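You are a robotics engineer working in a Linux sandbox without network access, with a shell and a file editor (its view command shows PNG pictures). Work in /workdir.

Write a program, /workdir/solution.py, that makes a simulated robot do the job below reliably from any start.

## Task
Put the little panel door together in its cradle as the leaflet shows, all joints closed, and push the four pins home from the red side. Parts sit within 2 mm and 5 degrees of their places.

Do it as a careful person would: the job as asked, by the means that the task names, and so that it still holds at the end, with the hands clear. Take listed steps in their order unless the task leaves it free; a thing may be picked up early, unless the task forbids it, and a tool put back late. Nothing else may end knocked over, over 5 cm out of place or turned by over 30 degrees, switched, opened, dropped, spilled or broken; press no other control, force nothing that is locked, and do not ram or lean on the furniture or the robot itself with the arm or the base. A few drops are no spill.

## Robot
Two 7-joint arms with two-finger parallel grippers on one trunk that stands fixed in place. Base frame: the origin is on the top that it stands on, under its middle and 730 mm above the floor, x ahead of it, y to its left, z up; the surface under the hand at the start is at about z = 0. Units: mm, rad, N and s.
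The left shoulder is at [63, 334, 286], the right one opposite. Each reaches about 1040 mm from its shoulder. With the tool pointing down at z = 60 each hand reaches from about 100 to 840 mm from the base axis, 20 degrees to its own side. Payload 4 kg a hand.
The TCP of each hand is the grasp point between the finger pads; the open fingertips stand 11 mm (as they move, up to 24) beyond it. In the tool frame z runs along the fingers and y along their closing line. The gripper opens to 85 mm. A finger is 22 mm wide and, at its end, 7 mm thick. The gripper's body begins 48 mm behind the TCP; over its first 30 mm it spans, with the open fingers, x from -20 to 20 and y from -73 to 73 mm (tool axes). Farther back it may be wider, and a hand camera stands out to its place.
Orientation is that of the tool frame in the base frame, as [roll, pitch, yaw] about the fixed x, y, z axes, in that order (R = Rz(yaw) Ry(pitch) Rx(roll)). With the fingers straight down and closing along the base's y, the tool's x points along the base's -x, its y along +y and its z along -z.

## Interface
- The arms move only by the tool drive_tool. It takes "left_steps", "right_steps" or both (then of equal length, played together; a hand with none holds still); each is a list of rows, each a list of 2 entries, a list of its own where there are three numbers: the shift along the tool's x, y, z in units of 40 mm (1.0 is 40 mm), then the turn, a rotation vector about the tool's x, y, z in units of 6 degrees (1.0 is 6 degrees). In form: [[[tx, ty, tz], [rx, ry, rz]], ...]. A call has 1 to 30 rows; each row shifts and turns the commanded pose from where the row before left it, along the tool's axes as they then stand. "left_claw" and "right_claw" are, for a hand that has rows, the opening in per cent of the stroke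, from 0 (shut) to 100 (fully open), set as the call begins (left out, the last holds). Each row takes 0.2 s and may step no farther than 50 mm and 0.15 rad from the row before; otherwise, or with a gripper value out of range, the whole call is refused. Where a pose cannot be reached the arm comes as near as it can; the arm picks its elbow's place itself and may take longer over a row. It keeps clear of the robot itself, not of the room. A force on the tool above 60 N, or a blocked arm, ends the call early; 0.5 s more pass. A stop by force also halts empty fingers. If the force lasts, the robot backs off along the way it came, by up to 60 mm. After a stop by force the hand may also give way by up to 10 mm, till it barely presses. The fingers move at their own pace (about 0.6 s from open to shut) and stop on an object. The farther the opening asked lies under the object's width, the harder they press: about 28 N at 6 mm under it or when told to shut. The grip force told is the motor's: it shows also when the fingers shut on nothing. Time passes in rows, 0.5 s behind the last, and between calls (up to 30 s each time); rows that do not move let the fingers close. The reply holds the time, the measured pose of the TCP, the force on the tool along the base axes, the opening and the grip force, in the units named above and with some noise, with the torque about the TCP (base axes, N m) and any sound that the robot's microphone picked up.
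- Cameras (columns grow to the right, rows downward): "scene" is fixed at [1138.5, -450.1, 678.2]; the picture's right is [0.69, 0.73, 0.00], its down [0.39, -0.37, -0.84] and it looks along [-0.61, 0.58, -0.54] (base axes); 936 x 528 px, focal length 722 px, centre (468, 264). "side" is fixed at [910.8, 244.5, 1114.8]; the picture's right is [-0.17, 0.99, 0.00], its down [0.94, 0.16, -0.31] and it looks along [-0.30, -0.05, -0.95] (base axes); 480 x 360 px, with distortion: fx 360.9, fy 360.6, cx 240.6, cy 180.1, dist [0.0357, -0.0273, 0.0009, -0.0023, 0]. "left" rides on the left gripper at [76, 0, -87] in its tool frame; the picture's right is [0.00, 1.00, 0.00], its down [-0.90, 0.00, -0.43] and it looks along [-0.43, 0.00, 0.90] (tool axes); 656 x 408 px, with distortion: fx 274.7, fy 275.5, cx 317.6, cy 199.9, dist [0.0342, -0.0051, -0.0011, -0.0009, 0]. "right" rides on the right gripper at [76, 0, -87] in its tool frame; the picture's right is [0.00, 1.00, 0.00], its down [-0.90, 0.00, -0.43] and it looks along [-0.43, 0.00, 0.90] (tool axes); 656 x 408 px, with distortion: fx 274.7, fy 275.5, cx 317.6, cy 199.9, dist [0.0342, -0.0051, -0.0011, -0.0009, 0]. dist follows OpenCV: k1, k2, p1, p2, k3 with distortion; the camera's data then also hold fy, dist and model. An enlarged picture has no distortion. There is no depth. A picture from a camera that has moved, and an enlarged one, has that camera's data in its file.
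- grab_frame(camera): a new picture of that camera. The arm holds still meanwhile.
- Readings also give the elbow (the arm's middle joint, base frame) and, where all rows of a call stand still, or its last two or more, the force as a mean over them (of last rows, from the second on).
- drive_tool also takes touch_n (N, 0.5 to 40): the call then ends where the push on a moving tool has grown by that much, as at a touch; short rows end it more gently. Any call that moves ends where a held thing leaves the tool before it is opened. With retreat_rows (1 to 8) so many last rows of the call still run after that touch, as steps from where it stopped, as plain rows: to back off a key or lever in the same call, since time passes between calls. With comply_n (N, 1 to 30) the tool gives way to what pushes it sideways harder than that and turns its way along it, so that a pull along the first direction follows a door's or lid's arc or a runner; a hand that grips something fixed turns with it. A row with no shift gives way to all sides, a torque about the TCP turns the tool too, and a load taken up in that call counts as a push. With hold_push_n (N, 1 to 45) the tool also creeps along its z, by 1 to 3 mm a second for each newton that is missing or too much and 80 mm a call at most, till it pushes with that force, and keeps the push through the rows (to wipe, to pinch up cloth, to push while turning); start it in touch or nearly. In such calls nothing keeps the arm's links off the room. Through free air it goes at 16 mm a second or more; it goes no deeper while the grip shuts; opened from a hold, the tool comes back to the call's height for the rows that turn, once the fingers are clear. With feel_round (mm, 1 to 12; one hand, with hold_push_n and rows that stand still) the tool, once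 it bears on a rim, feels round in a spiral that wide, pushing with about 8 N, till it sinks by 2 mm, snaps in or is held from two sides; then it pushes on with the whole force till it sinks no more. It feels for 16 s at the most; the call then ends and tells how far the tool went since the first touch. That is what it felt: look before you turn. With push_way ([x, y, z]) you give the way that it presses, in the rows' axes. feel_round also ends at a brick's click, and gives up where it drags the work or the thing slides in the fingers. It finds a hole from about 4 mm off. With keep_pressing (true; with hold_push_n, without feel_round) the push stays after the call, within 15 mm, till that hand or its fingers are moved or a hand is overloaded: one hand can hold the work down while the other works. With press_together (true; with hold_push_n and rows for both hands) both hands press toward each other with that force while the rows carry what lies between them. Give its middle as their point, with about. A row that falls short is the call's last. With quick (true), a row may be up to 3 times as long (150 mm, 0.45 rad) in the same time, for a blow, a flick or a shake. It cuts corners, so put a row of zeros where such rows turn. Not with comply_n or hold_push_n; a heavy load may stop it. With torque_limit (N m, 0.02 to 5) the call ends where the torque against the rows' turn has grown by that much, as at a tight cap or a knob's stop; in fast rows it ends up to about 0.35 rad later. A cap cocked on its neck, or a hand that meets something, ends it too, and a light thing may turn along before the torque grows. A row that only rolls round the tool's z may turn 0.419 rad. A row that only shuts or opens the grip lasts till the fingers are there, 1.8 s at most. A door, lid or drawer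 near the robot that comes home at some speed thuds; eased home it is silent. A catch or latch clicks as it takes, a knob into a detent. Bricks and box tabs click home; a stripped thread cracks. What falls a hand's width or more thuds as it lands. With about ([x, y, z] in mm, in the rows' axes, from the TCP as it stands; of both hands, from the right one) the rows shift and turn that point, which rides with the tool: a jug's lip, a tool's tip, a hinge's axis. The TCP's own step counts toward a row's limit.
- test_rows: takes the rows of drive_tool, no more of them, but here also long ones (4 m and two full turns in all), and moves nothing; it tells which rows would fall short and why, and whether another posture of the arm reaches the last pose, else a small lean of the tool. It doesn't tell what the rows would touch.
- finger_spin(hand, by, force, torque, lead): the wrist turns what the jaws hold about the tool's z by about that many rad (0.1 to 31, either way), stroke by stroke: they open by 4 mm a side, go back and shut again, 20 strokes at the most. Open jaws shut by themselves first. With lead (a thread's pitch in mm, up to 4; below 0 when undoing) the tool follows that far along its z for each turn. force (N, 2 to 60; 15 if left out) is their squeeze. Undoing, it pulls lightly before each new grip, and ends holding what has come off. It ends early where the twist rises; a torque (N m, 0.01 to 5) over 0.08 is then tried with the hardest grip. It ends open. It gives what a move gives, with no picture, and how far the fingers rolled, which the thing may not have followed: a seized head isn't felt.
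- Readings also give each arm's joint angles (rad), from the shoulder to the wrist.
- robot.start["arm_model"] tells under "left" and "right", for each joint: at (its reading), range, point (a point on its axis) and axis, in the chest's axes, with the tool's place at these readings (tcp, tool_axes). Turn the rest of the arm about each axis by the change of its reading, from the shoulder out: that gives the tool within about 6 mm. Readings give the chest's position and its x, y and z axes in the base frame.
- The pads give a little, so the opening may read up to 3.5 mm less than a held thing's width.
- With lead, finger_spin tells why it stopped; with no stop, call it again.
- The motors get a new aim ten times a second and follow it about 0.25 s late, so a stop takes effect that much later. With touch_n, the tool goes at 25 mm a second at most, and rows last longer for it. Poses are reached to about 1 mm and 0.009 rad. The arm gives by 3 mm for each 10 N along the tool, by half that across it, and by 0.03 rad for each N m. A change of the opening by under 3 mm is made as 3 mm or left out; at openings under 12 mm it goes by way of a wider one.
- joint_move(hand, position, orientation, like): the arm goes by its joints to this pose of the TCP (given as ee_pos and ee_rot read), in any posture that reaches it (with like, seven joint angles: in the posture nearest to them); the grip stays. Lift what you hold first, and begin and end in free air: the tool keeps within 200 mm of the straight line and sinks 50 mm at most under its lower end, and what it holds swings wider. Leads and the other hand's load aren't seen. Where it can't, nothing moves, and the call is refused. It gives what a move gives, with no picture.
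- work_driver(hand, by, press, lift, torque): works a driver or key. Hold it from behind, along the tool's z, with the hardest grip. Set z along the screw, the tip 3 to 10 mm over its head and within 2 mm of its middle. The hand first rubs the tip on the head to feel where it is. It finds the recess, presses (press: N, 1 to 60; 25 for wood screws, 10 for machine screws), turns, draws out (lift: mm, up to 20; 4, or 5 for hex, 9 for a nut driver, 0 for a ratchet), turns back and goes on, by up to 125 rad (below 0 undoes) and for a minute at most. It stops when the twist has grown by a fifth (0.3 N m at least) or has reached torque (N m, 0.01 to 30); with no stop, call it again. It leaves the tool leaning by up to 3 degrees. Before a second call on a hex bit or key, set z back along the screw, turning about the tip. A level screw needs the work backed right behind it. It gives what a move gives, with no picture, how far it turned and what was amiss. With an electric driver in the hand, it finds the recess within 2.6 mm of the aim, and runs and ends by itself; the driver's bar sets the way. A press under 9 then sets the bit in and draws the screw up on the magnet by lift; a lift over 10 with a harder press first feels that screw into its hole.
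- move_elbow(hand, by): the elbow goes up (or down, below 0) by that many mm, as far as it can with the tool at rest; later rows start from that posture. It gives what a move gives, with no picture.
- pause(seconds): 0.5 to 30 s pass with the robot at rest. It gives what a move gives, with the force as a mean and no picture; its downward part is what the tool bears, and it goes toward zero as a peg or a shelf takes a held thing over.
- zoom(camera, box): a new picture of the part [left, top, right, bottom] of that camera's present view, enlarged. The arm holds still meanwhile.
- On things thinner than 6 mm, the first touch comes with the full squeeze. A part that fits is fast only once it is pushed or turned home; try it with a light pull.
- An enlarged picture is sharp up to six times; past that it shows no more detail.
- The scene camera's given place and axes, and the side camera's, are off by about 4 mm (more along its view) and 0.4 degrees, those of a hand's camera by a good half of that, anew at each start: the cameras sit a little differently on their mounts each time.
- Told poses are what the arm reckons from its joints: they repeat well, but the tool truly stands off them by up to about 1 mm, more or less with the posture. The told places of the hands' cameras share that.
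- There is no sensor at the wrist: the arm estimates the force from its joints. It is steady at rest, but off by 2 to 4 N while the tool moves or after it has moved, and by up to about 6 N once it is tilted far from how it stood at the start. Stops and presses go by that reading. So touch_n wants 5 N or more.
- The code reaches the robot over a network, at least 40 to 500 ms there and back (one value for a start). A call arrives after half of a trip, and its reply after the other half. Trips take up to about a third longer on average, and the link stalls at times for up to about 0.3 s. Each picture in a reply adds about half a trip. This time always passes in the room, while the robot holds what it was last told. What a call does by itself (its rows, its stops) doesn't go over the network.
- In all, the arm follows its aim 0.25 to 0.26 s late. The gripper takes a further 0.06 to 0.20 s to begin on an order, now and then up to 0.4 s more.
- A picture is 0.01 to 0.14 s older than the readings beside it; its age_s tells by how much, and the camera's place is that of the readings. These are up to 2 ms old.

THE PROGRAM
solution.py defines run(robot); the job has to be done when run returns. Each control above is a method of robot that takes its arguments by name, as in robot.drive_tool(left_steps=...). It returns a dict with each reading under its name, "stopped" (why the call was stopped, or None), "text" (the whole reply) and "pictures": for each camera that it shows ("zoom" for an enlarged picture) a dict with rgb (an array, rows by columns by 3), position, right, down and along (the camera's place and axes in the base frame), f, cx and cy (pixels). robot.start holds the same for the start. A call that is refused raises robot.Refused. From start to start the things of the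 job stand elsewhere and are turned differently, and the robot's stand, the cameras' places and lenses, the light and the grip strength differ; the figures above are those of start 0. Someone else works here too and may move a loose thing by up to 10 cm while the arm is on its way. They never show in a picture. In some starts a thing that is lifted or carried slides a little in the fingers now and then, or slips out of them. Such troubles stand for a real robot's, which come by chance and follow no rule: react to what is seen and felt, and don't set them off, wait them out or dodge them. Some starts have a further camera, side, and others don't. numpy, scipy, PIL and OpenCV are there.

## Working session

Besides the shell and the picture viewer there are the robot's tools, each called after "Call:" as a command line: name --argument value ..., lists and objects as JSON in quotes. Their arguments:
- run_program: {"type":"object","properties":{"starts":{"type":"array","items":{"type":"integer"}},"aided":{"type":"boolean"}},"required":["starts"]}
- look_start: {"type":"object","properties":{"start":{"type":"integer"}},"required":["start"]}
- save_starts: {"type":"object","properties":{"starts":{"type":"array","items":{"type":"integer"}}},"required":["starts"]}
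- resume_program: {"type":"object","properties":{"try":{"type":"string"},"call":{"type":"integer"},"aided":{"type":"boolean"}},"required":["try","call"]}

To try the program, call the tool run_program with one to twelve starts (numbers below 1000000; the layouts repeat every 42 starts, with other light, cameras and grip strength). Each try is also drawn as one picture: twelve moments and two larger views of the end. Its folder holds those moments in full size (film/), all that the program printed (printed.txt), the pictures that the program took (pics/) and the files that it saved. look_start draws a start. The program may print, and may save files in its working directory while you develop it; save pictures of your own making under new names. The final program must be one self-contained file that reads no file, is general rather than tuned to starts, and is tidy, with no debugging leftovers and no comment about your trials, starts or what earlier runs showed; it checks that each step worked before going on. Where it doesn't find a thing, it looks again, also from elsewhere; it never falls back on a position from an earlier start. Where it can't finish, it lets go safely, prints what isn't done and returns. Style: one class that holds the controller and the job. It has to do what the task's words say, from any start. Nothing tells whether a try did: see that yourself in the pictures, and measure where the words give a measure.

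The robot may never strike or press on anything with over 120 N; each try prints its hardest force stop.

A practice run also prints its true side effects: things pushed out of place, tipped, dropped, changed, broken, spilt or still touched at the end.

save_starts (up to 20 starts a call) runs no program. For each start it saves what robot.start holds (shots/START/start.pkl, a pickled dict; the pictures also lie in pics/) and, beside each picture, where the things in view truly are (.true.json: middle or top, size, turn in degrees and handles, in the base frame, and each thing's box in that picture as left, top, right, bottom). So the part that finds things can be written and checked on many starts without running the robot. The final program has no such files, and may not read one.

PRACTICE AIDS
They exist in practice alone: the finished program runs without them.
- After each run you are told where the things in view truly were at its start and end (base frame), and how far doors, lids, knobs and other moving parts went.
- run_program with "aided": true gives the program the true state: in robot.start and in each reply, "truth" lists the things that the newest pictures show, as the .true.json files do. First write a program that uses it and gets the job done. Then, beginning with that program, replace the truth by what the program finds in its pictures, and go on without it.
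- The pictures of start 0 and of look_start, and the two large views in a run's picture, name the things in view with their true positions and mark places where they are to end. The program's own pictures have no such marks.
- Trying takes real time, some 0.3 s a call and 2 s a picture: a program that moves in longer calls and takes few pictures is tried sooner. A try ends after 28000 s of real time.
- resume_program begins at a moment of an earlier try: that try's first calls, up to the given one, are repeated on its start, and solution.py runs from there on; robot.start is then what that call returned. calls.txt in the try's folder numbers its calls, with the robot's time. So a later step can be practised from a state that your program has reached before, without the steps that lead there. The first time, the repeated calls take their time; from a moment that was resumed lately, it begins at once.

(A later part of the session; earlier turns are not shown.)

Call:
run_program --starts '[50,52,57,58,59,60,61,62,63,64,65,67]' --aided true

```text
start 50: the program ran to its end; ended at 1342 s after 707 calls; force stops 0; side effects: none; picture: runs/034_start50/film.png
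truly, at the start (base frame, mm): door cradle middle [523.0, 98.0, 32.0], turned -81.0 degrees; oak stile middle [287.0, -17.0, 27.0], turned -46.0 degrees; oak stile middle [311.0, -113.0, 27.0], turned 135.0 degrees; drawbore pin middle [370.0, -216.0, 16.0], turned -121.0 degrees; drawbore pin middle [106.0, -89.0, 12.0], turned -144.0 degrees; drawbore pin middle [392.0, -131.0, 16.0], turned 128.0 degrees; drawbore pin middle [323.0, -302.0, 16.0], turned -39.0 degrees; oak end rail middle [848.0, 346.0, 18.0], turned 168.0 degrees; oak centre rail middle [699.0, 219.0, 18.0], turned -71.0 degrees; oak end rail middle [611.0, 360.0, 18.0], turned 126.0 degrees; raised walnut panel middle [799.0, 200.0, 78.0], turned 51.0 degrees; raised walnut panel middle [777.0, 322.0, 78.0], turned 51.0 degrees; door leaflet middle [326.0, 319.0, 133.0], turned 48.0 degrees; stile and pin board middle [301.0, -124.0, 18.0], turned 45.0 degrees; rail and panel board middle [747.0, 295.0, 25.0], turned 51.0 degrees
truly, at the end (base frame, mm): door cradle middle [523.0, 98.0, 32.0], turned -81.0 degrees; oak stile middle [523.0, 99.0, 57.0], turned 99.0 degrees; oak stile middle [523.0, 99.0, 211.0], turned -81.0 degrees; drawbore pin middle [530.0, -18.0, 63.0], turned -82.0 degrees; drawbore pin middle [494.0, 213.0, 205.0], turned -81.0 degrees; drawbore pin middle [530.0, -18.0, 205.0], turned -81.0 degrees; drawbore pin middle [494.0, 213.0, 63.0], turned -80.0 degrees; oak end rail middle [505.0, 215.0, 134.0], turned -81.0 degrees; oak centre rail middle [523.0, 99.0, 134.0], turned 99.0 degrees; oak end rail middle [541.0, -16.0, 134.0], turned 99.0 degrees; raised walnut panel middle [532.0, 41.0, 134.0], turned -81.0 degrees; raised walnut panel middle [514.0,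 157.0, 134.0], turned -81.0 degrees; door leaflet middle [326.0, 319.0, 133.0], turned 48.0 degrees
The door is assembled and pinned.

start 52: the program ran to its end; ended at 1425 s after 771 calls; force stops 0; side effects: none; picture: runs/034_start52/film.png
truly, at the start (base frame, mm): door cradle middle [535.0, 181.0, 32.0], turned 48.0 degrees; oak stile middle [554.0, -40.0, 27.0], turned 178.0 degrees; oak stile middle [552.0, -110.0, 27.0], turned 178.0 degrees; drawbore pin middle [560.0, -250.0, 17.0], turned 9.0 degrees; drawbore pin middle [411.0, -155.0, 16.0], turned -148.0 degrees; drawbore pin middle [674.0, -75.0, 17.0], turned 105.0 degrees; drawbore pin middle [588.0, -166.0, 16.0], turned 87.0 degrees; oak end rail middle [712.0, 491.0, 18.0], turned -175.0 degrees; oak centre rail middle [556.0, 399.0, 18.0], turned -64.0 degrees; oak end rail middle [431.0, 537.0, 18.0], turned 175.0 degrees; raised walnut panel middle [666.0, 439.0, 78.0], turned 86.0 degrees; raised walnut panel middle [578.0, 526.0, 78.0], turned 86.0 degrees; stile and pin board middle [552.0, -125.0, 18.0], turned 88.0 degrees; rail and panel board middle [570.0, 487.0, 25.0], turned 86.0 degrees; door leaflet middle [261.0, 235.0, 133.0], turned 92.0 degrees; orange featherboard middle [316.0, -410.0, 7.0], turned -179.0 degrees
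truly, at the end (base frame, mm): door cradle middle [535.0, 181.0, 32.0], turned 48.0 degrees; oak stile middle [535.0, 181.0, 57.0], turned -132.0 degrees; oak stile middle [535.0, 181.0, 211.0], turned -132.0 degrees; drawbore pin middle [643.0, 248.0, 47.0], turned -127.0 degrees; drawbore pin middle [466.0, 87.0, 63.0], turned -117.0 degrees; drawbore pin middle [622.0, 261.0, 63.0], turned 49.0 degrees; drawbore pin middle [465.0, 86.0, 205.0], turned 48.0 degrees; oak end rail middle [613.0, 268.0, 134.0], turned -132.0 degrees; oak centre rail middle [535.0, 181.0, 134.0], turned 48.0 degrees; oak end rail middle [457.0, 94.0, 134.0], turned 48.0 degrees; raised walnut panel middle [574.0, 224.0, 134.0], turned 48.0 degrees; raised walnut panel middle [496.0, 137.0, 134.0], turned 48.0 degrees; black star knob middle [415.0, -605.0, 14.0], turned -90.0 degrees; new featherboard middle [316.0, -505.0, 7.0], turned 176.0 degrees
Stopped: cannot find the second upper pin. Not done: second upper pin

start 57: the program ran to its end; ended at 1511 s after 822 calls; force stops 0; side effects: none; picture: runs/034_start57/film.png
truly, at the start (base frame, mm): door cradle middle [510.0, 180.0, 32.0], turned 90.0 degrees; oak stile middle [539.0, -34.0, 27.0], turned -177.0 degrees; oak stile middle [543.0, -104.0, 27.0], turned -177.0 degrees; drawbore pin middle [621.0, -157.0, 16.0], turned -81.0 degrees; drawbore pin middle [540.0, -69.0, 16.0], turned -69.0 degrees; drawbore pin middle [445.0, -9.0, 16.0], turned 106.0 degrees; drawbore pin middle [665.0, -245.0, 26.0], turned -64.0 degrees; oak end rail middle [605.0, 597.0, 18.0], turned -104.0 degrees; oak centre rail middle [498.0, 609.0, 18.0], turned -179.0 degrees; oak end rail middle [401.0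, 420.0, 18.0], turned 6.0 degrees; raised walnut panel middle [650.0, 445.0, 78.0], turned 90.0 degrees; raised walnut panel middle [555.0, 525.0, 78.0], turned 90.0 degrees; door leaflet middle [260.0, 196.0, 133.0], turned 90.0 degrees; stile and pin board middle [544.0, -118.0, 18.0], turned 93.0 degrees; rail and panel board middle [550.0, 485.0, 25.0], turned 90.0 degrees
truly, at the end (base frame, mm): door cradle middle [510.0, 180.0, 32.0], turned 90.0 degrees; oak stile middle [510.0, 180.0, 57.0], turned -90.0 degrees; oak stile middle [510.0, 181.0, 211.0], turned -90.0 degrees; drawbore pin middle [521.0, 298.0, 205.0], turned 92.0 degrees; drawbore pin middle [521.0, 298.0, 63.0], turned 92.0 degrees; drawbore pin middle [521.0, 64.0, 205.0], turned -78.0 degrees; drawbore pin middle [521.0, 63.0, 63.0], turned -90.0 degrees; oak end rail middle [510.0, 298.0, 134.0], turned -90.0 degrees; oak centre rail middle [510.0, 181.0, 134.0], turned 90.0 degrees; oak end rail middle [510.0, 64.0, 134.0], turned 90.0 degrees; raised walnut panel middle [510.0, 240.0, 134.0], turned 90.0 degrees; raised walnut panel middle [510.0, 123.0, 134.0], turned 90.0 degrees; black star knob middle [415.0, -605.0, 14.0], turned -90.0 degrees; new featherboard middle [316.0, -505.0, 7.0], turned 176.0 degrees; rail and panel board middle [550.0, 485.0, 25.0], turned 90.0 degrees
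The door is assembled and pinned.

start 58: the program ran to its end; ended at 1132 s after 578 calls; force stops 0; side effects: none; picture: runs/034_start58/film.png
truly, at the start (base frame, mm): door cradle middle [574.0, 162.0, 32.0], turned -5.0 degrees; oak stile middle [558.0, -79.0, 27.0], turned 176.0 degrees; oak stile middle [554.0, -149.0, 27.0], turned 176.0 degrees; drawbore pin middle [418.0, -191.0, 16.0], turned -135.0 degrees; drawbore pin middle [670.0, -37.0, 26.0], turned 156.0 degrees; drawbore pin middle [665.0, -186.0, 16.0], turned 77.0 degrees; drawbore pin middle [584.0, -213.0, 16.0], turned 113.0 degrees; oak end rail middle [701.0, 455.0, 18.0], turned -13.0 degrees; oak centre rail middle [409.0, 585.0, 18.0], turned -62.0 degrees; oak end rail middle [502.0, 512.0, 18.0], turned -9.0 degrees; raised walnut panel middle [653.0, 439.0, 78.0], turned 93.0 degrees; raised walnut panel middle [555.0, 514.0, 78.0], turned 93.0 degrees; stile and pin board middle [553.0, -164.0, 18.0], turned 86.0 degrees; door leaflet middle [262.0, 117.0, 133.0], turned 90.0 degrees; rail and panel board middle [551.0, 474.0, 25.0], turned 93.0 degrees; orange featherboard middle [316.0, -410.0, 7.0], turned -179.0 degrees
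truly, at the end (base frame, mm): door cradle middle [574.0, 162.0, 32.0], turned -5.0 degrees; oak stile middle [574.0, 162.0, 57.0], turned -5.0 degrees; oak stile middle [574.0, 162.0, 211.0], turned -5.0 degrees; drawbore pin middle [456.0, 161.0, 63.0], turned -5.0 degrees; drawbore pin middle [689.0, 141.0, 63.0], turned -6.0 degrees; drawbore pin middle [457.0, 161.0, 205.0], turned -3.0 degrees; drawbore pin middle [690.0, 141.0, 205.0], turned -6.0 degrees; oak end rail middle [691.0, 152.0, 134.0], turned 175.0 degrees; oak centre rail middle [574.0, 162.0, 134.0], turned 175.0 degrees; oak end rail middle [457.0, 172.0, 134.0], turned -5.0 degrees; raised walnut panel middle [632.0, 157.0, 134.0], turned 175.0 degrees; raised walnut panel middle [515.0, 168.0, 134.0], turned 175.0 degrees; black star knob middle [415.0, -605.0, 14.0], turned -90.0 degrees; new featherboard middle [316.0, -505.0, 7.0], turned 176.0 degrees; rail and panel board middle [551.0, 474.0, 25.0], turned 93.0 degrees
The door is assembled and pinned.

start 59: the program ran to its end; ended at 1168 s after 624 calls; force stops 0; side effects: none; picture: runs/034_start59/film.png
truly, at the start (base frame, mm): door cradle middle [592.0, 175.0, 32.0], turned 128.0 degrees; oak stile middle [591.0, -88.0, 27.0], turned 4.0 degrees; oak stile middle [549.0, -125.0, 27.0], turned -177.0 degrees; drawbore pin middle [474.0, -259.0, 16.0], turned 78.0 degrees; drawbore pin middle [469.0, -29.0, 16.0], turned 116.0 degrees; drawbore pin middle [525.0, -45.0, 16.0], turned 19.0 degrees; drawbore pin middle [581.0, -26.0, 16.0], turned 155.0 degrees; oak end rail middle [397.0, 438.0, 15.0], turned 180.0 degrees; oak centre rail middle [504.0, 402.0, 18.0], turned 156.0 degrees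; oak end rail middle [523.0, 617.0, 18.0], turned -179.0 degrees; raised walnut panel middle [666.0, 450.0, 78.0], turned 85.0 degrees; raised walnut panel middle [579.0, 538.0, 78.0], turned 85.0 degrees; stile and pin board middle [550.0, -140.0, 18.0], turned 93.0 degrees; rail and panel board middle [569.0, 499.0, 25.0], turned 85.0 degrees; door leaflet middle [284.0, 227.0, 133.0], turned 90.0 degrees; orange featherboard middle [316.0, -410.0, 7.0], turned -179.0 degrees
truly, at the end (base frame, mm): door cradle middle [620.0, 166.0, 32.0], turned 128.0 degrees; oak stile middle [620.0, 166.0, 57.0], turned -52.0 degrees; oak stile middle [620.0, 166.0, 211.0], turned 128.0 degrees; drawbore pin middle [701.0, 80.0, 205.0], turned 128.0 degrees; drawbore pin middle [557.0, 266.0, 63.0], turned 127.0 degrees; drawbore pin middle [701.0, 81.0, 63.0], turned 127.0 degrees; drawbore pin middle [557.0, 265.0, 205.0], turned -65.0 degrees; oak end rail middle [548.0, 258.0, 134.0], turned -52.0 degrees; oak centre rail middle [620.0, 166.0, 134.0], turned -52.0 degrees; oak end rail middle [692.0, 74.0, 134.0], turned 128.0 degrees; raised walnut panel middle [656.0, 120.0, 134.0], turned -52.0 degrees; raised walnut panel middle [585.0, 212.0, 134.0], turned 128.0 degrees; black star knob middle [415.0, -605.0, 14.0], turned -90.0 degrees; new featherboard middle [316.0, -505.0, 7.0], turned 176.0 degrees
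The door is assembled and pinned.

start 60: the program ran to its end; ended at 1079 s after 585 calls; force stops 0; side effects: none; picture: runs/034_start60/film.png
truly, at the start (base frame, mm): door cradle middle [567.0, 235.0, 32.0], turned 151.0 degrees; oak stile middle [535.0, 5.0, 27.0], turned -178.0 degrees; oak stile middle [538.0, -65.0, 27.0], turned -178.0 degrees; drawbore pin middle [406.0, -148.0, 17.0], turned 155.0 degrees; drawbore pin middle [703.0, -133.0, 26.0], turned -125.0 degrees; drawbore pin middle [693.0, 35.0, 26.0], turned 47.0 degrees; drawbore pin middle [679.0, -212.0, 11.0], turned 146.0 degrees; oak end rail middle [384.0, 596.0, 16.0], turned 137.0 degrees; oak centre rail middle [399.0, 670.0, 15.0], turned -52.0 degrees; oak end rail middle [580.0, 643.0, 18.0], turned -101.0 degrees; raised walnut panel middle [650.0, 487.0, 78.0], turned 88.0 degrees; raised walnut panel middle [557.0, 570.0, 78.0], turned 88.0 degrees; orange featherboard middle [316.0, -360.0, 7.0], turned -179.0 degrees; door leaflet middle [258.0, 314.0, 133.0], turned 96.0 degrees; new featherboard middle [316.0, -455.0, 7.0], turned 176.0 degrees; black star knob middle [415.0, -555.0, 14.0], turned -90.0 degrees
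truly, at the end (base frame, mm): door cradle middle [567.0, 235.0, 32.0], turned 151.0 degrees; oak stile middle [567.0, 234.0, 57.0], turned -29.0 degrees; oak stile middle [567.0, 234.0, 211.0], turned -29.0 degrees; drawbore pin middle [675.0, 187.0, 205.0], turned 152.0 degrees; drawbore pin middle [675.0, 188.0, 63.0], turned -28.0 degrees; drawbore pin middle [470.0, 301.0, 63.0], turned 153.0 degrees; drawbore pin middle [470.0, 300.0, 205.0], turned -28.0 degrees; oak end rail middle [670.0, 178.0, 134.0], turned 151.0 degrees; oak centre rail middle [567.0, 234.0, 134.0], turned 151.0 degrees; oak end rail middle [464.0, 290.0, 134.0], turned -29.0 degrees; raised walnut panel middle [516.0, 263.0, 134.0], turned 151.0 degrees; raised walnut panel middle [619.0, 206.0, 134.0], turned 151.0 degrees; black star knob middle [415.0, -555.0, 14.0], turned -90.0 degrees; rail and panel board middle [551.0, 530.0, 25.0], turned 88.0 degrees; new featherboard middle [316.0, -455.0, 7.0], turned 176.0 degrees
The door is assembled and pinned.

start 61: the program ran to its end; ended at 976 s after 549 calls; force stops 0; side effects: none; picture: runs/034_start61/film.png
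truly, at the start (base frame, mm): door cradle middle [510.0, 180.0, 32.0], turned 90.0 degrees; oak stile middle [427.0, -89.0, 27.0], turned 180.0 degrees; oak stile middle [538.0, -127.0, 27.0], turned -176.0 degrees; drawbore pin middle [426.0, -26.0, 16.0], turned -41.0 degrees; drawbore pin middle [691.0, -227.0, 17.0], turned -15.0 degrees; drawbore pin middle [452.0, -175.0, 16.0], turned -106.0 degrees; drawbore pin middle [508.0, -179.0, 16.0], turned -135.0 degrees; oak end rail middle [585.0, 360.0, 14.0], turned 60.0 degrees; oak centre rail middle [566.0, 463.0, 27.0], turned 69.0 degrees; oak end rail middle [392.0, 501.0, 18.0], turned -160.0 degrees; raised walnut panel middle [648.0, 484.0, 78.0], turned 96.0 degrees; raised walnut panel middle [546.0, 554.0, 78.0], turned 96.0 degrees; door leaflet middle [253.0, 174.0, 133.0], turned 93.0 degrees; stile and pin board middle [539.0, -142.0, 18.0], turned 94.0 degrees; orange featherboard middle [316.0, -410.0, 7.0], turned -179.0 degrees; rail and panel board middle [545.0, 513.0, 25.0], turned 96.0 degrees
truly, at the end (base frame, mm): door cradle middle [510.0, 180.0, 32.0], turned 90.0 degrees; oak stile middle [510.0, 180.0, 57.0], turned -90.0 degrees; oak stile middle [509.0, 181.0, 211.0], turned -90.0 degrees; drawbore pin middle [521.0, 297.0, 63.0], turned 92.0 degrees; drawbore pin middle [520.0, 298.0, 205.0], turned 89.0 degrees; drawbore pin middle [521.0, 64.0, 63.0], turned 89.0 degrees; drawbore pin middle [521.0, 64.0, 205.0], turned -76.0 degrees; oak end rail middle [509.0, 298.0, 134.0], turned -90.0 degrees; oak centre rail middle [509.0, 180.0, 134.0], turned -90.0 degrees; oak end rail middle [510.0, 64.0, 134.0], turned 90.0 degrees; raised walnut panel middle [510.0,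 238.0, 134.0], turned 90.0 degrees; raised walnut panel middle [510.0, 122.0, 134.0], turned 90.0 degrees; black star knob middle [415.0, -605.0, 14.0], turned -90.0 degrees; new featherboard middle [316.0, -505.0, 7.0], turned 176.0 degrees; rail and panel board middle [545.0, 513.0, 25.0], turned 96.0 degrees
The door is assembled and pinned.

start 62: the program ran to its end; ended at 1473 s after 855 calls; force stops 0; side effects: none; picture: runs/034_start62/film.png
truly, at the start (base frame, mm): door cradle middle [581.0, 183.0, 32.0], turned 92.0 degrees; oak stile middle [550.0, -38.0, 27.0], turned 175.0 degrees; oak stile middle [544.0, -108.0, 27.0], turned 175.0 degrees; drawbore pin middle [607.0, 4.0, 26.0], turned 120.0 degrees; drawbore pin middle [462.0, -142.0, 16.0], turned 174.0 degrees; drawbore pin middle [692.0, -179.0, 16.0], turned -37.0 degrees; drawbore pin middle [561.0, -244.0, 16.0], turned 163.0 degrees; oak end rail middle [381.0, 574.0, 28.0], turned -82.0 degrees; oak centre rail middle [481.0, 394.0, 25.0], turned 161.0 degrees; oak end rail middle [426.0, 440.0, 18.0], turned -166.0 degrees; raised walnut panel middle [649.0, 528.0, 78.0], turned 98.0 degrees; raised walnut panel middle [544.0, 594.0, 78.0], turned 98.0 degrees; door leaflet middle [262.0, 165.0, 133.0], turned 89.0 degrees; stile and pin board middle [543.0, -123.0, 18.0], turned 85.0 degrees; rail and panel board middle [545.0, 554.0, 25.0], turned 98.0 degrees
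truly, at the end (base frame, mm): door cradle middle [579.0, 182.0, 32.0], turned 91.0 degrees; oak stile middle [579.0, 182.0, 57.0], turned -89.0 degrees; oak stile middle [579.0, 183.0, 211.0], turned 91.0 degrees; drawbore pin middle [592.0, 65.0, 205.0], turned 95.0 degrees; drawbore pin middle [588.0, 299.0, 63.0], turned 90.0 degrees; drawbore pin middle [588.0, 299.0, 205.0], turned 95.0 degrees; drawbore pin middle [592.0, 66.0, 63.0], turned 91.0 degrees; oak end rail middle [577.0, 299.0, 134.0], turned -89.0 degrees; oak centre rail middle [579.0, 182.0, 134.0], turned -89.0 degrees; oak end rail middle [581.0, 65.0, 134.0], turned 91.0 degrees; raised walnut panel middle [578.0, 241.0, 134.0], turned 91.0 degrees; raised walnut panel middle [580.0, 124.0, 134.0], turned 91.0 degrees; black star knob middle [415.0, -605.0, 14.0], turned -90.0 degrees; new featherboard middle [316.0, -505.0, 7.0], turned 176.0 degrees; rail and panel board middle [545.0, 554.0, 25.0], turned 98.0 degrees
The door is assembled and pinned.

start 63: the program ran to its end; ended at 1007 s after 578 calls; force stops 0; side effects: none; picture: runs/034_start63/film.png
truly, at the start (base frame, mm): door cradle middle [582.0, 177.0, 32.0], turned -91.0 degrees; oak stile middle [599.0, -33.0, 27.0], turned 178.0 degrees; oak stile middle [548.0, -127.0, 27.0], turned 176.0 degrees; drawbore pin middle [718.0, -277.0, 8.0], turned -39.0 degrees; drawbore pin middle [385.0, -173.0, 26.0], turned -146.0 degrees; drawbore pin middle [520.0, -160.0, 16.0], turned 10.0 degrees; drawbore pin middle [448.0, -82.0, 16.0], turned -125.0 degrees; oak end rail middle [594.0, 394.0, 35.0], turned -16.0 degrees; oak centre rail middle [568.0, 368.0, 18.0], turned 70.0 degrees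; oak end rail middle [394.0, 431.0, 15.0], turned 175.0 degrees; raised walnut panel middle [659.0, 450.0, 78.0], turned 94.0 degrees; raised walnut panel middle [560.0, 524.0, 78.0], turned 94.0 degrees; stile and pin board middle [548.0, -142.0, 18.0], turned 86.0 degrees; rail and panel board middle [557.0, 483.0, 25.0], turned 94.0 degrees; door leaflet middle [270.0, 229.0, 133.0], turned 88.0 degrees; orange featherboard middle [316.0, -410.0, 7.0], turned -179.0 degrees
truly, at the end (base frame, mm): door cradle middle [582.0, 177.0, 32.0], turned -91.0 degrees; oak stile middle [582.0, 177.0, 57.0], turned 89.0 degrees; oak stile middle [582.0, 178.0, 211.0], turned -91.0 degrees; drawbore pin middle [572.0, 295.0, 205.0], turned 88.0 degrees; drawbore pin middle [572.0, 294.0, 63.0], turned -89.0 degrees; drawbore pin middle [569.0, 61.0, 63.0], turned -91.0 degrees; drawbore pin middle [569.0, 61.0, 205.0], turned -76.0 degrees; oak end rail middle [580.0, 60.0, 134.0], turned 89.0 degrees; oak centre rail middle [582.0, 177.0, 134.0], turned -91.0 degrees; oak end rail middle [584.0, 294.0, 134.0], turned -91.0 degrees; raised walnut panel middle [581.0, 119.0, 134.0], turned -91.0 degrees; raised walnut panel middle [583.0, 236.0, 134.0], turned -91.0 degrees; black star knob middle [415.0, -605.0, 14.0], turned -90.0 degrees; new featherboard middle [316.0, -505.0, 7.0], turned 176.0 degrees; rail and panel board middle [558.0, 483.0, 25.0], turned 94.0 degrees
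The door is assembled and pinned.

start 64: the program ran to its end; ended at 1385 s after 705 calls; force stops 0; side effects: none; picture: runs/034_start64/film.png
truly, at the start (base frame, mm): door cradle middle [495.0, 9.0, 32.0], turned -39.0 degrees; oak stile middle [286.0, -129.0, 27.0], turned 135.0 degrees; oak stile middle [237.0, -179.0, 27.0], turned 135.0 degrees; drawbore pin middle [156.0, -279.0, 16.0], turned -102.0 degrees; drawbore pin middle [323.0, -32.0, 8.0], turned 54.0 degrees; drawbore pin middle [271.0, -277.0, 16.0], turned -169.0 degrees; drawbore pin middle [42.0, -231.0, 8.0], turned -144.0 degrees; oak end rail middle [764.0, 171.0, 18.0], turned -171.0 degrees; oak centre rail middle [708.0, 217.0, 42.0], turned -39.0 degrees; oak end rail middle [644.0, 170.0, 27.0], turned -94.0 degrees; raised walnut panel middle [679.0, 118.0, 78.0], turned 41.0 degrees; raised walnut panel middle [676.0, 242.0, 78.0], turned 41.0 degrees; stile and pin board middle [227.0, -190.0, 18.0], turned 45.0 degrees; door leaflet middle [228.0, 220.0, 133.0], turned 46.0 degrees
truly, at the end (base frame, mm): door cradle middle [496.0, 9.0, 32.0], turned -39.0 degrees; oak stile middle [496.0, 10.0, 57.0], turned 141.0 degrees; oak stile middle [496.0, 10.0, 211.0], turned 141.0 degrees; drawbore pin middle [398.0, 75.0, 205.0], turned -39.0 degrees; drawbore pin middle [398.0, 75.0, 63.0], turned -36.0 degrees; drawbore pin middle [579.0, -74.0, 63.0], turned -39.0 degrees; drawbore pin middle [579.0, -73.0, 205.0], turned 129.0 degrees; oak end rail middle [405.0, 84.0, 134.0], turned -39.0 degrees; oak centre rail middle [496.0, 10.0, 134.0], turned 141.0 degrees; oak end rail middle [586.0, -64.0, 134.0], turned 141.0 degrees; raised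 walnut panel middle [541.0, -28.0, 134.0], turned 141.0 degrees; raised walnut panel middle [450.0, 47.0, 134.0], turned 141.0 degrees
The door is assembled and pinned.

start 65: the program ran to its end; ended at 1812 s after 801 calls; force stops 0; side effects: door pin1 on the floor; picture: runs/034_start65/film.png
truly, at the start (base frame, mm): door cradle middle [510.0, 180.0, 32.0], turned 90.0 degrees; oak stile middle [543.0, -66.0, 27.0], turned -174.0 degrees; oak stile middle [550.0, -135.0, 27.0], turned -174.0 degrees; drawbore pin middle [419.0, -33.0, 26.0], turned 95.0 degrees; drawbore pin middle [745.0, -187.0, 8.0], turned -172.0 degrees; drawbore pin middle [614.0, -180.0, 16.0], turned -151.0 degrees; drawbore pin middle [621.0, -8.0, 26.0], turned 29.0 degrees; oak end rail middle [313.0, 499.0, 9.0], turned -83.0 degrees; oak centre rail middle [617.0, 426.0, 18.0], turned 0.0 degrees; oak end rail middle [423.0, 567.0, 33.0], turned 109.0 degrees; raised walnut panel middle [665.0, 465.0, 78.0], turned 93.0 degrees; raised walnut panel middle [566.0, 540.0, 78.0], turned 93.0 degrees; door leaflet middle [261.0, 221.0, 133.0], turned 89.0 degrees; stile and pin board middle [551.0, -150.0, 18.0], turned 96.0 degrees; rail and panel board middle [563.0, 500.0, 25.0], turned 93.0 degrees
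truly, at the end (base frame, mm): door cradle middle [510.0, 180.0, 32.0], turned 90.0 degrees; oak stile middle [510.0, 180.0, 57.0], turned -90.0 degrees; oak stile middle [510.0, 180.0, 211.0], turned -90.0 degrees; drawbore pin middle [536.0, 66.0, 201.0], turned 104.0 degrees; drawbore pin middle [791.0, -239.0, -722.0], turned -115.0 degrees; drawbore pin middle [522.0, 297.0, 63.0], turned 90.0 degrees; drawbore pin middle [521.0, 63.0, 63.0], turned -95.0 degrees; oak end rail middle [510.0, 297.0, 134.0], turned -90.0 degrees; oak centre rail middle [510.0, 180.0, 134.0], turned 90.0 degrees; oak end rail middle [510.0, 63.0, 134.0], turned 90.0 degrees; raised walnut panel middle [510.0, 238.0, 134.0], turned 90.0 degrees; raised walnut panel middle [510.0, 122.0, 134.0], turned 90.0 degrees; black star knob middle [415.0, -605.0, 14.0], turned -90.0 degrees; new featherboard middle [316.0, -505.0, 7.0], turned 176.0 degrees; rail and panel board middle [563.0, 500.0, 25.0], turned 93.0 degrees
Stopped: cannot find the first upper pin. Not done: first upper pin, second upper pin

start 67: the program ran to its end; ended at 1181 s after 620 calls; force stops 0; side effects: none; picture: runs/034_start67/film.png
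truly, at the start (base frame, mm): door cradle middle [589.0, 199.0, 32.0], turned -180.0 degrees; oak stile middle [537.0, 0.0, 27.0], turned 177.0 degrees; oak stile middle [561.0, -111.0, 27.0], turned 176.0 degrees; drawbore pin middle [365.0, -54.0, 8.0], turned -14.0 degrees; drawbore pin middle [715.0, -247.0, 26.0], turned -29.0 degrees; drawbore pin middle [498.0, -61.0, 17.0], turned -24.0 degrees; drawbore pin middle [562.0, -322.0, 7.0], turned -172.0 degrees; oak end rail middle [623.0, 606.0, 18.0], turned -73.0 degrees; oak centre rail middle [541.0, 464.0, 18.0], turned -44.0 degrees; oak end rail middle [669.0, 523.0, 18.0], turned 178.0 degrees; raised walnut panel middle [622.0, 505.0, 78.0], turned 91.0 degrees; raised walnut panel middle [526.0, 584.0, 78.0], turned 91.0 degrees; door leaflet middle [267.0, 160.0, 133.0], turned 90.0 degrees; rail and panel board middle [521.0, 544.0, 25.0], turned 91.0 degrees; stile and pin board middle [560.0, -126.0, 18.0], turned 86.0 degrees
truly, at the end (base frame, mm): door cradle middle [589.0, 199.0, 32.0], turned -180.0 degrees; oak stile middle [589.0, 199.0, 57.0], turned 0.0 degrees; oak stile middle [589.0, 199.0, 211.0], turned 0.0 degrees; drawbore pin middle [706.0, 210.0, 205.0], turned -174.0 degrees; drawbore pin middle [472.0, 211.0, 63.0], turned -178.0 degrees; drawbore pin middle [706.0, 211.0, 63.0], turned -179.0 degrees; drawbore pin middle [472.0, 211.0, 205.0], turned -14.0 degrees; oak end rail middle [706.0, 199.0, 134.0], turned 180.0 degrees; oak centre rail middle [589.0, 199.0, 134.0], turned 0.0 degrees; oak end rail middle [472.0, 199.0, 134.0], turned 0.0 degrees; raised walnut panel middle [647.0, 199.0, 134.0], turned 180.0 degrees; raised walnut panel middle [530.0,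 199.0, 134.0], turned 180.0 degrees; black star knob middle [415.0, -605.0, 14.0], turned -90.0 degrees; new featherboard middle [316.0, -505.0, 7.0], turned 176.0 degrees; rail and panel board middle [520.0, 544.0, 25.0], turned 91.0 degrees
The door is assembled and pinned.
```

```bash
cd /workdir && cp -r dev bak/dev_1430 && awk '$1>=440' runs/034_start52/log.txt | grep -v 'identify\|   door\|   scene' | cut -c1-200 | awk 'NR<=150'
```

```text
442     advance True 0.81 [1.5 2.9 -1.4] 14.80
444   depth 9.57 nominal 10.01 0.71 st[0,0,57]/0 st[0,1,211]/180 pi[-117,-25,62]/92 ra[118,-1,134]/180 ra[1,0,134]/1
445     advance True 0.92 [1.3 1.9 -0.7] 14.80
447   depth 19.90 nominal 20.48 0.76 st[0,0,57]/0 st[0,1,211]/180 pi[-116,-15,63]/91 ra[118,-1,134]/180 ra[1,0,134]/1
448     advance True 1.95 [2.8 -0.1 -1.1] 14.80
450   depth 23.80 nominal 24.49 0.75 st[0,0,57]/0 st[0,1,211]/180 pi[-117,-10,63]/91 ra[118,-1,134]/180 ra[1,0,134]/1
454   part [0.2 -0.0 -0.5][0.3 -0.0 1.4] ((0.89 42.47) (0.84 36.19))
454 RESULT first lower pin 0.87 0.16 ([0.2 0.1] [0.7 0.9]) st[0,0,57]/0 st[0,0,211]/180 pi[-116,-11,63]/92 ra[118,-1,134]/180 ra[1,-1,134]/180 ra[-117,0,134]/180 pa[58,-1,134]/0 pa[-57,0,134]/0
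454 CHECKPOINT first lower pin 785.60
454 PLAN second lower pin ((right second lower pin [2.2 2.0 0.8] 15 [0.0 -0.1 -1.0] [0.0 0.8 -0.6])) 0.80 785.60
460 hover pin [0.2 -0.2 -0.4][1.3 0.4 -0.1] 0.62 79.05 0.70
462     advance True 0.57 [0.4 0.4 -0.7] 38.10
463 hover pin [0.0 0.0 -0.2][0.1 0.2 0.2] 0.64 79.01 0.71
467     advance True 0.81 [-0.5 1.5 0.1] 38.10
468 closed [-0.3 -0.6 -0.2][-0.1 -0.0 -0.3] 14.80 [-0.1 0.9 -0.4]
473   part [0.4 -1.0 0.9][-1.7 -1.9 -2.5] ((0.74 30.28) (0.43 2.30))
473   room 5.23
474     advance True 1.59 [-2.7 -1.4 1.5] 14.80
476   part [0.4 -0.2 -0.0][0.4 0.4 0.6] ((0.73 30.71) (0.00 0.00))
480     advance True 0.44 [-2.3 -0.8 1.6] 14.80
482   depth 10.33 nominal 10.01 0.77 st[0,0,57]/0 st[0,0,211]/180 pi[118,-47,63]/89 pi[-116,-11,63]/92 ra[117,-1,134]
483     advance True 0.99 [-1.8 -2.4 2.6] 14.80
485   depth 19.86 nominal 19.55 0.77 st[0,0,57]/0 st[0,0,211]/180 pi[119,-37,62]/89 pi[-116,-11,63]/92 ra[117,-1,134]
486     advance True 4.62 [2.2 -3.4 1.4] 14.80
489   depth 21.80 nominal 21.81 0.76 st[0,0,57]/0 st[0,0,211]/180 pi[118,-35,61]/89 pi[-116,-11,63]/92 ra[117,0,134]/
492   depth 21.74 nominal 21.77 0.77 st[0,0,57]/0 st[0,0,211]/180 pi[118,-35,61]/89 pi[-116,-11,63]/92 ra[117,0,134]/
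493 TRUTH-OFF drawbore pin [643.0 248.0 47.0] -127.00 90 28.39
496   part [6.6 6.6 -2.1][5.2 6.5 12.5] ((0.54 48.31) (0.35 36.17))
496 RESULT second lower pin 0.00 7.21 ([1.4 -0.3] [4.1 15.9]) st[0,0,57]/0 st[0,0,211]/180 pi[122,-36,47]/90 pi[-116,-11,63]/92 ra[118,0,134]/180 ra[0,0,134]/180 ra[-117,0,134]/180 pa[58,0,134]/0 pa[-
499   part [3.7 -7.1 -3.2][-1.6 -2.0 -3.4] ((0.59 49.57) (0.34 36.34))
499 RESULT second lower pin 0.49 7.55 ([7.6 7.4] [4.6 4.8]) st[0,0,57]/0 st[0,-1,211]/180 pi[122,-36,47]/90 pi[-116,-11,63]/92 ra[117,0,134]/180 ra[0,0,134]/180 ra[-117,0,134]/180 pa[58,-1,134]/0 pa[-
499 PRESS second lower pin right 7.48 [inf inf inf inf 3.7 4.2 0.5 inf 0.8 inf inf inf] [0.0 0.8 -0.6]
506     advance True 0.65 [-1.2 -2.4 2.0] 0.00
510   part [11.5 -11.6 -0.5][0.9 1.0 -2.5] ((0.00 0.00) (0.59 21.74))
510 RESULT second lower pin 0.59 16.36 ([16.4 16.3] [0.2 2.3]) st[0,0,57]/0 st[0,0,211]/180 pi[122,-36,47]/90 pi[-116,-11,63]/92 ra[117,0,134]/180 ra[0,0,134]/180 ra[-117,0,134]/180 pa[58,-1,134]/0 pa
513   part [2.1 0.8 -14.0][4.3 8.9 9.2] ((0.79 45.83) (0.63 36.19))
513 RESULT second lower pin 0.73 8.88 ([1.7 0.3] [9.8 19.3]) st[0,0,57]/0 st[0,-1,211]/180 pi[122,-36,47]/90 pi[-116,-11,63]/92 ra[117,0,134]/180 ra[0,0,134]/180 ra[-117,0,134]/180 pa[58,-1,134]/0 pa[
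513 FAILED pin
513 CHECKPOINT second lower pin 875.80
513 PLAN second lower pin ((right None [0.1 0.8 0.6] 15 [-0.0 -0.1 -1.0] [-0.0 0.0 -1.0]) (right second lower pin [2.2 1.8 1.9] 15 [-0.4 0.3 -0.9] [-0.1 0.7 -0.7])) 0.80 875.80
516 hover pin [-3.2 -0.1 -0.6][-0.4 0.6 0.9] 0.82 82.03 0.73
518     advance True 0.42 [0.0 1.7 0.7] 38.40
519 hover pin [-0.3 -0.2 -0.6][-0.1 0.1 -0.0] 0.83 82.25 0.75
523     advance True 0.59 [-1.0 0.8 1.3] 38.40
524 closed [-0.2 0.1 0.5][0.2 -0.2 0.2] 14.80 [-0.5 0.9 1.5]
528   board [0.0 0.0 0.0][0.0 0.0 0.0] (0.17 33.00)
528   part [-0.1 1.3 -0.6][-0.3 -0.6 -0.2] ((0.80 41.77) (0.70 3.80))
533     advance True 0.55 [-0.6 1.1 0.4] 14.80
534     advance True 2.28 [-0.8 -0.7 5.1] 14.80
540 hover pin [1.5 0.3 -0.7][0.2 0.6 0.5] 0.84 77.78 0.47
542     advance True 0.55 [0.3 1.2 2.1] 37.50
543 hover pin [-0.7 0.3 -0.1][-0.2 0.4 0.2] 0.82 76.38 0.43
547     advance True 0.93 [-1.6 -0.1 2.2] 38.10
548 closed [-0.1 -1.0 0.2][-0.1 -0.3 0.1] 14.80 [-2.0 0.0 1.9]
553   part [0.4 -0.2 0.9][-0.1 -0.1 -0.1] ((0.84 29.62))
553   room 4.49
554     advance True 1.22 [-0.6 -1.0 0.9] 14.80
556   part [0.2 0.3 -0.3][0.2 0.2 0.1] ((0.85 29.37) (0.00 0.00))
560     advance True 1.20 [-1.7 -3.3 0.7] 14.80
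562   depth 9.65 nominal 9.46 0.88 st[0,0,57]/0 st[0,0,211]/180 pi[122,-36,47]/90 pi[-116,-11,63]/92 pi[117,-25,64]
563     advance True 1.15 [-1.6 -3.8 2.5] 14.80
565   depth 20.72 nominal 20.49 0.85 st[0,0,57]/0 st[0,0,211]/180 pi[122,-36,47]/90 pi[-116,-11,63]/92 pi[117,-15,63]
566     advance True 2.45 [1.9 -3.2 1.1] 14.80
569   depth 24.13 nominal 23.99 0.85 st[0,0,57]/0 st[0,0,211]/180 pi[122,-36,47]/90 pi[-116,-11,63]/92 pi[118,-11,63]
573   part [0.7 -0.5 -0.4][0.6 0.4 1.2] ((0.79 48.50) (0.00 0.00))
573 RESULT second lower pin 0.79 0.83 ([0.8 0.8] [0.4 0.9]) st[0,0,57]/0 st[-1,0,211]/180 pi[122,-36,47]/90 pi[-116,-11,63]/92 pi[117,-12,63]/92 ra[117,0,134]/180 ra[0,-1,134]/180 ra[-117,0,134]/180 p
576   part [0.3 0.4 -1.0][0.6 0.5 1.4] ((0.83 47.31) (0.82 36.26))
576 RESULT second lower pin 0.82 0.15 ([-0.1 -0.1] [0.7 1.8]) st[0,0,57]/0 st[-1,0,211]/180 pi[122,-36,47]/90 pi[-116,-11,63]/92 pi[117,-12,63]/92 ra[117,0,134]/180 ra[0,-1,134]/180 ra[-117,0,134]/180
576 CHECKPOINT second lower pin 969.50
576 PLAN first upper pin ((right None [6.0 0.8 0.8] 52 [-0.0 0.0 -1.0] [-0.0 0.0 -1.0]) (right first upper pin [0.3 0.6 0.4] 15 [-0.0 0.0 -1.0] [0.2 0.2 -1.0])) 0.80 969.50
579 hover pin [0.8 -0.0 -0.1][0.3 0.4 -1.0] 0.88 85.89 0.70
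581     advance True 0.64 [-1.1 0.1 1.7] 75.30
582 hover pin [0.0 -0.2 -0.0][-0.4 0.5 -0.5] 0.89 82.75 0.69
586     advance True 0.77 [0.1 0.9 1.8] 75.30
587 closed [0.1 0.2 0.7][0.0 0.3 0.0] 52.10 [0.1 0.8 1.8]
592   board [0.0 0.0 0.0][0.0 0.0 0.0] (0.19 31.50)
592   part [-0.0 2.4 -1.6][0.7 0.7 -0.2] ((0.91 51.91) (0.62 28.07))
594     advance True 1.18 [-0.2 0.1 1.6] 52.10
595     advance True 1.99 [-0.5 0.6 4.6] 52.10
600 hover pin [0.2 -1.5 -0.5][0.6 -0.4 1.3] 0.84 87.56 0.66
602     advance True 1.16 [-0.3 0.4 1.6] 37.50
603 hover pin [-0.2 -0.4 -0.4][0.3 0.0 -0.1] 0.85 87.84 0.67
607     advance True 1.22 [-0.6 1.0 1.7] 37.50
608 closed [0.4 -0.8 -0.9][0.1 -0.1 -0.0] 14.80 [-0.7 0.8 1.8]
613   part [0.3 -0.4 1.7][0.2 0.2 -0.1] ((0.88 53.39) (0.87 16.17))
613   room 6.79
614     advance True 0.73 [0.1 -0.3 -0.1] 14.80
616   part [-0.0 0.2 0.6][0.0 0.1 -0.0] ((0.85 47.09) (0.86 15.90))
620     advance True 0.82 [0.0 -1.7 2.6] 14.80
622   depth 5.45 nominal 9.73 0.69 st[0,0,57]/0 st[1,4,211]/178 pi[122,-36,47]/90 pi[-116,-11,63]/92 pi[117,-12,63]
625   depth 9.44 nominal 10.26 0.74 st[0,0,57]/0 st[0,0,211]/180 pi[122,-36,47]/90 pi[-116,-11,63]/92 pi[117,-12,63]
626     advance True 0.23 [0.2 0.2 1.0] 14.80
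628   depth 18.90 nominal 19.61 0.74 st[0,0,57]/0 st[0,0,211]/180 pi[122,-36,47]/90 pi[-116,-11,63]/92 pi[117,-12,63]
629     advance True 1.33 [1.0 0.4 1.6] 14.80
631   depth 24.19 nominal 25.37 0.74 st[0,0,57]/0 st[-1,1,211]/180 pi[122,-36,47]/90 pi[-116,-11,63]/92 pi[117,-12,63
635   part [0.0 -0.4 -0.1][0.9 1.3 -0.2] ((0.91 32.58) (0.84 35.50))
635 RESULT first upper pin 0.88 0.29 ([0.3 0.3] [0.6 0.9]) st[0,0,57]/0 st[0,0,211]/180 pi[122,-36,47]/90 pi[-116,-11,63]/92 pi[118,-12,63]/92 pi[-117,-11,205]/92 ra[117,0,134]/180 ra[0,0,134]/180 ra[
635 CHECKPOINT first upper pin 1064.80
635 search left [623.3 262.7 0.0] Counter({'pin': 1})
649   board [0.0 0.0 0.0][0.0 0.0 0.0] (0.69 1023.01)
649 search left [753.9 268.3 0.7] Counter({'pin': 1})
656   board [0.0 0.0 0.0][0.0 0.0 0.0] (0.69 1294.64)
656 search left [559.3 89.9 0.7] Counter({'pin': 1})
663   board [-1.2 -0.4 -0.3][0.2 0.0 -0.0] (0.78 568.84)
663 search left [568.7 456.5 0.8] Counter({'pin': 1})
670   board [0.0 0.0 0.0][0.0 0.0 0.0] (0.75 1417.69)
670 search left [749.2 85.1 0.7] Counter({'pin': 1})
677   board [0.0 0.0 0.0][0.0 0.0 0.0] (0.76 769.49)
677 search left [758.6 451.6 0.8] Counter({'pin': 1})
683   board [0.0 0.0 0.0][0.0 0.0 0.0] (0.75 1862.94)
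683 search left [374.1 278.1 0.7] Counter({'pin': 1})
691   board [0.0 0.0 0.0][0.0 0.0 0.0] (0.71 1224.81)
691 search left [369.4 94.8 0.7] Counter({'pin': 1})
697   board [0.0 0.0 0.0][0.0 0.0 0.0] (0.63 313.60)
697 search left [378.8 461.4 0.8] Counter({'pin': 1})
704   board [0.0 0.0 0.0][0.0 0.0 0.0] (0.68 1398.03)
704 search right [554.6 -93.4 0.6] Counter({'pin': 1})
712   board [0.0 0.0 0.0][0.0 0.0 0.0] (0.63 644.57)
712 search left [573.4 639.8 0.9] Counter({'pin': 1})
720   board [0.0 0.0 0.0][0.0 0.0 0.0] (0.75 1848.65)
720 search right [744.6 -98.2 0.6] Counter({'pin': 1})
726   board [-1.1 0.6 0.3][-0.2 -0.1 -0.1] (0.85 944.61)
726 search left [763.3 634.9 0.9] Counter({'pin': 1})
731   board [0.0 0.0 0.0][0.0 0.0 0.0] (0.76 2150.54)
731 search right [364.7 -88.5 0.6] Counter({'pin': 1})
737 POSTURE right 0.19 [0.4 -0.0 0.0 2.1 -0.2 0.9 -1.4] [0.6 -0.0 0.2 2.1 -0.2 0.9 -1.4] time: 1336.5 left_ee_pos: [400.1, 590.0, 419.9] left_ee_rot: [-3.14, 0.0, 0.518] left_ft_force: [1.5, 0.8, 0.1]
738   board [0.0 0.0 0.0][0.0 0.0 0.0] (0.83 1395.31)
738 search left [383.5 644.7 0.9] Counter({'pin': 1})
745   board [0.0 0.0 0.0][0.0 0.0 0.0] (0.75 2248.36)
745 search right [549.9 -276.7 0.6] Counter({'pin': 1})
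753   board [0.0 0.0 0.0][0.0 0.0 0.0] (0.80 1522.89)
753 search right [739.9 -281.5 0.6] Counter({'pin': 1})
759   board [0.0 0.0 0.0][0.0 0.0 0.0] (0.78 1449.71)
759 search right [360.0 -271.8 0.6] Counter({'pin': 1})
762 POSTURE right 0.16 [0.7 -0.0 0.0 2.1 0.3 1.1 2.3] [0.5 0.0 -0.2 2.1 0.3 1.1 2.3] time: 1406.0 left_ee_pos: [400.2, 590.1, 419.6] left_ee_rot: [-3.138, 0.001, -0.525] left_ft_force: [1.5, 2.2, -0.5
765   board [0.0 0.0 0.0][0.0 0.0 0.0] (0.76 1285.60)
769 END 1421.60 st[0,0,57]/0 st[0,0,211]/180 pi[122,-36,47]/90 pi[-116,-11,63]/92 pi[118,-12,63]/92 pi[-117,-11,205]/92 ra[117,0,134]/180 ra[0,0,134]/180 ra[-117,0,134]/180 pa[58,0,134]/0 pa[-59,0,134
```

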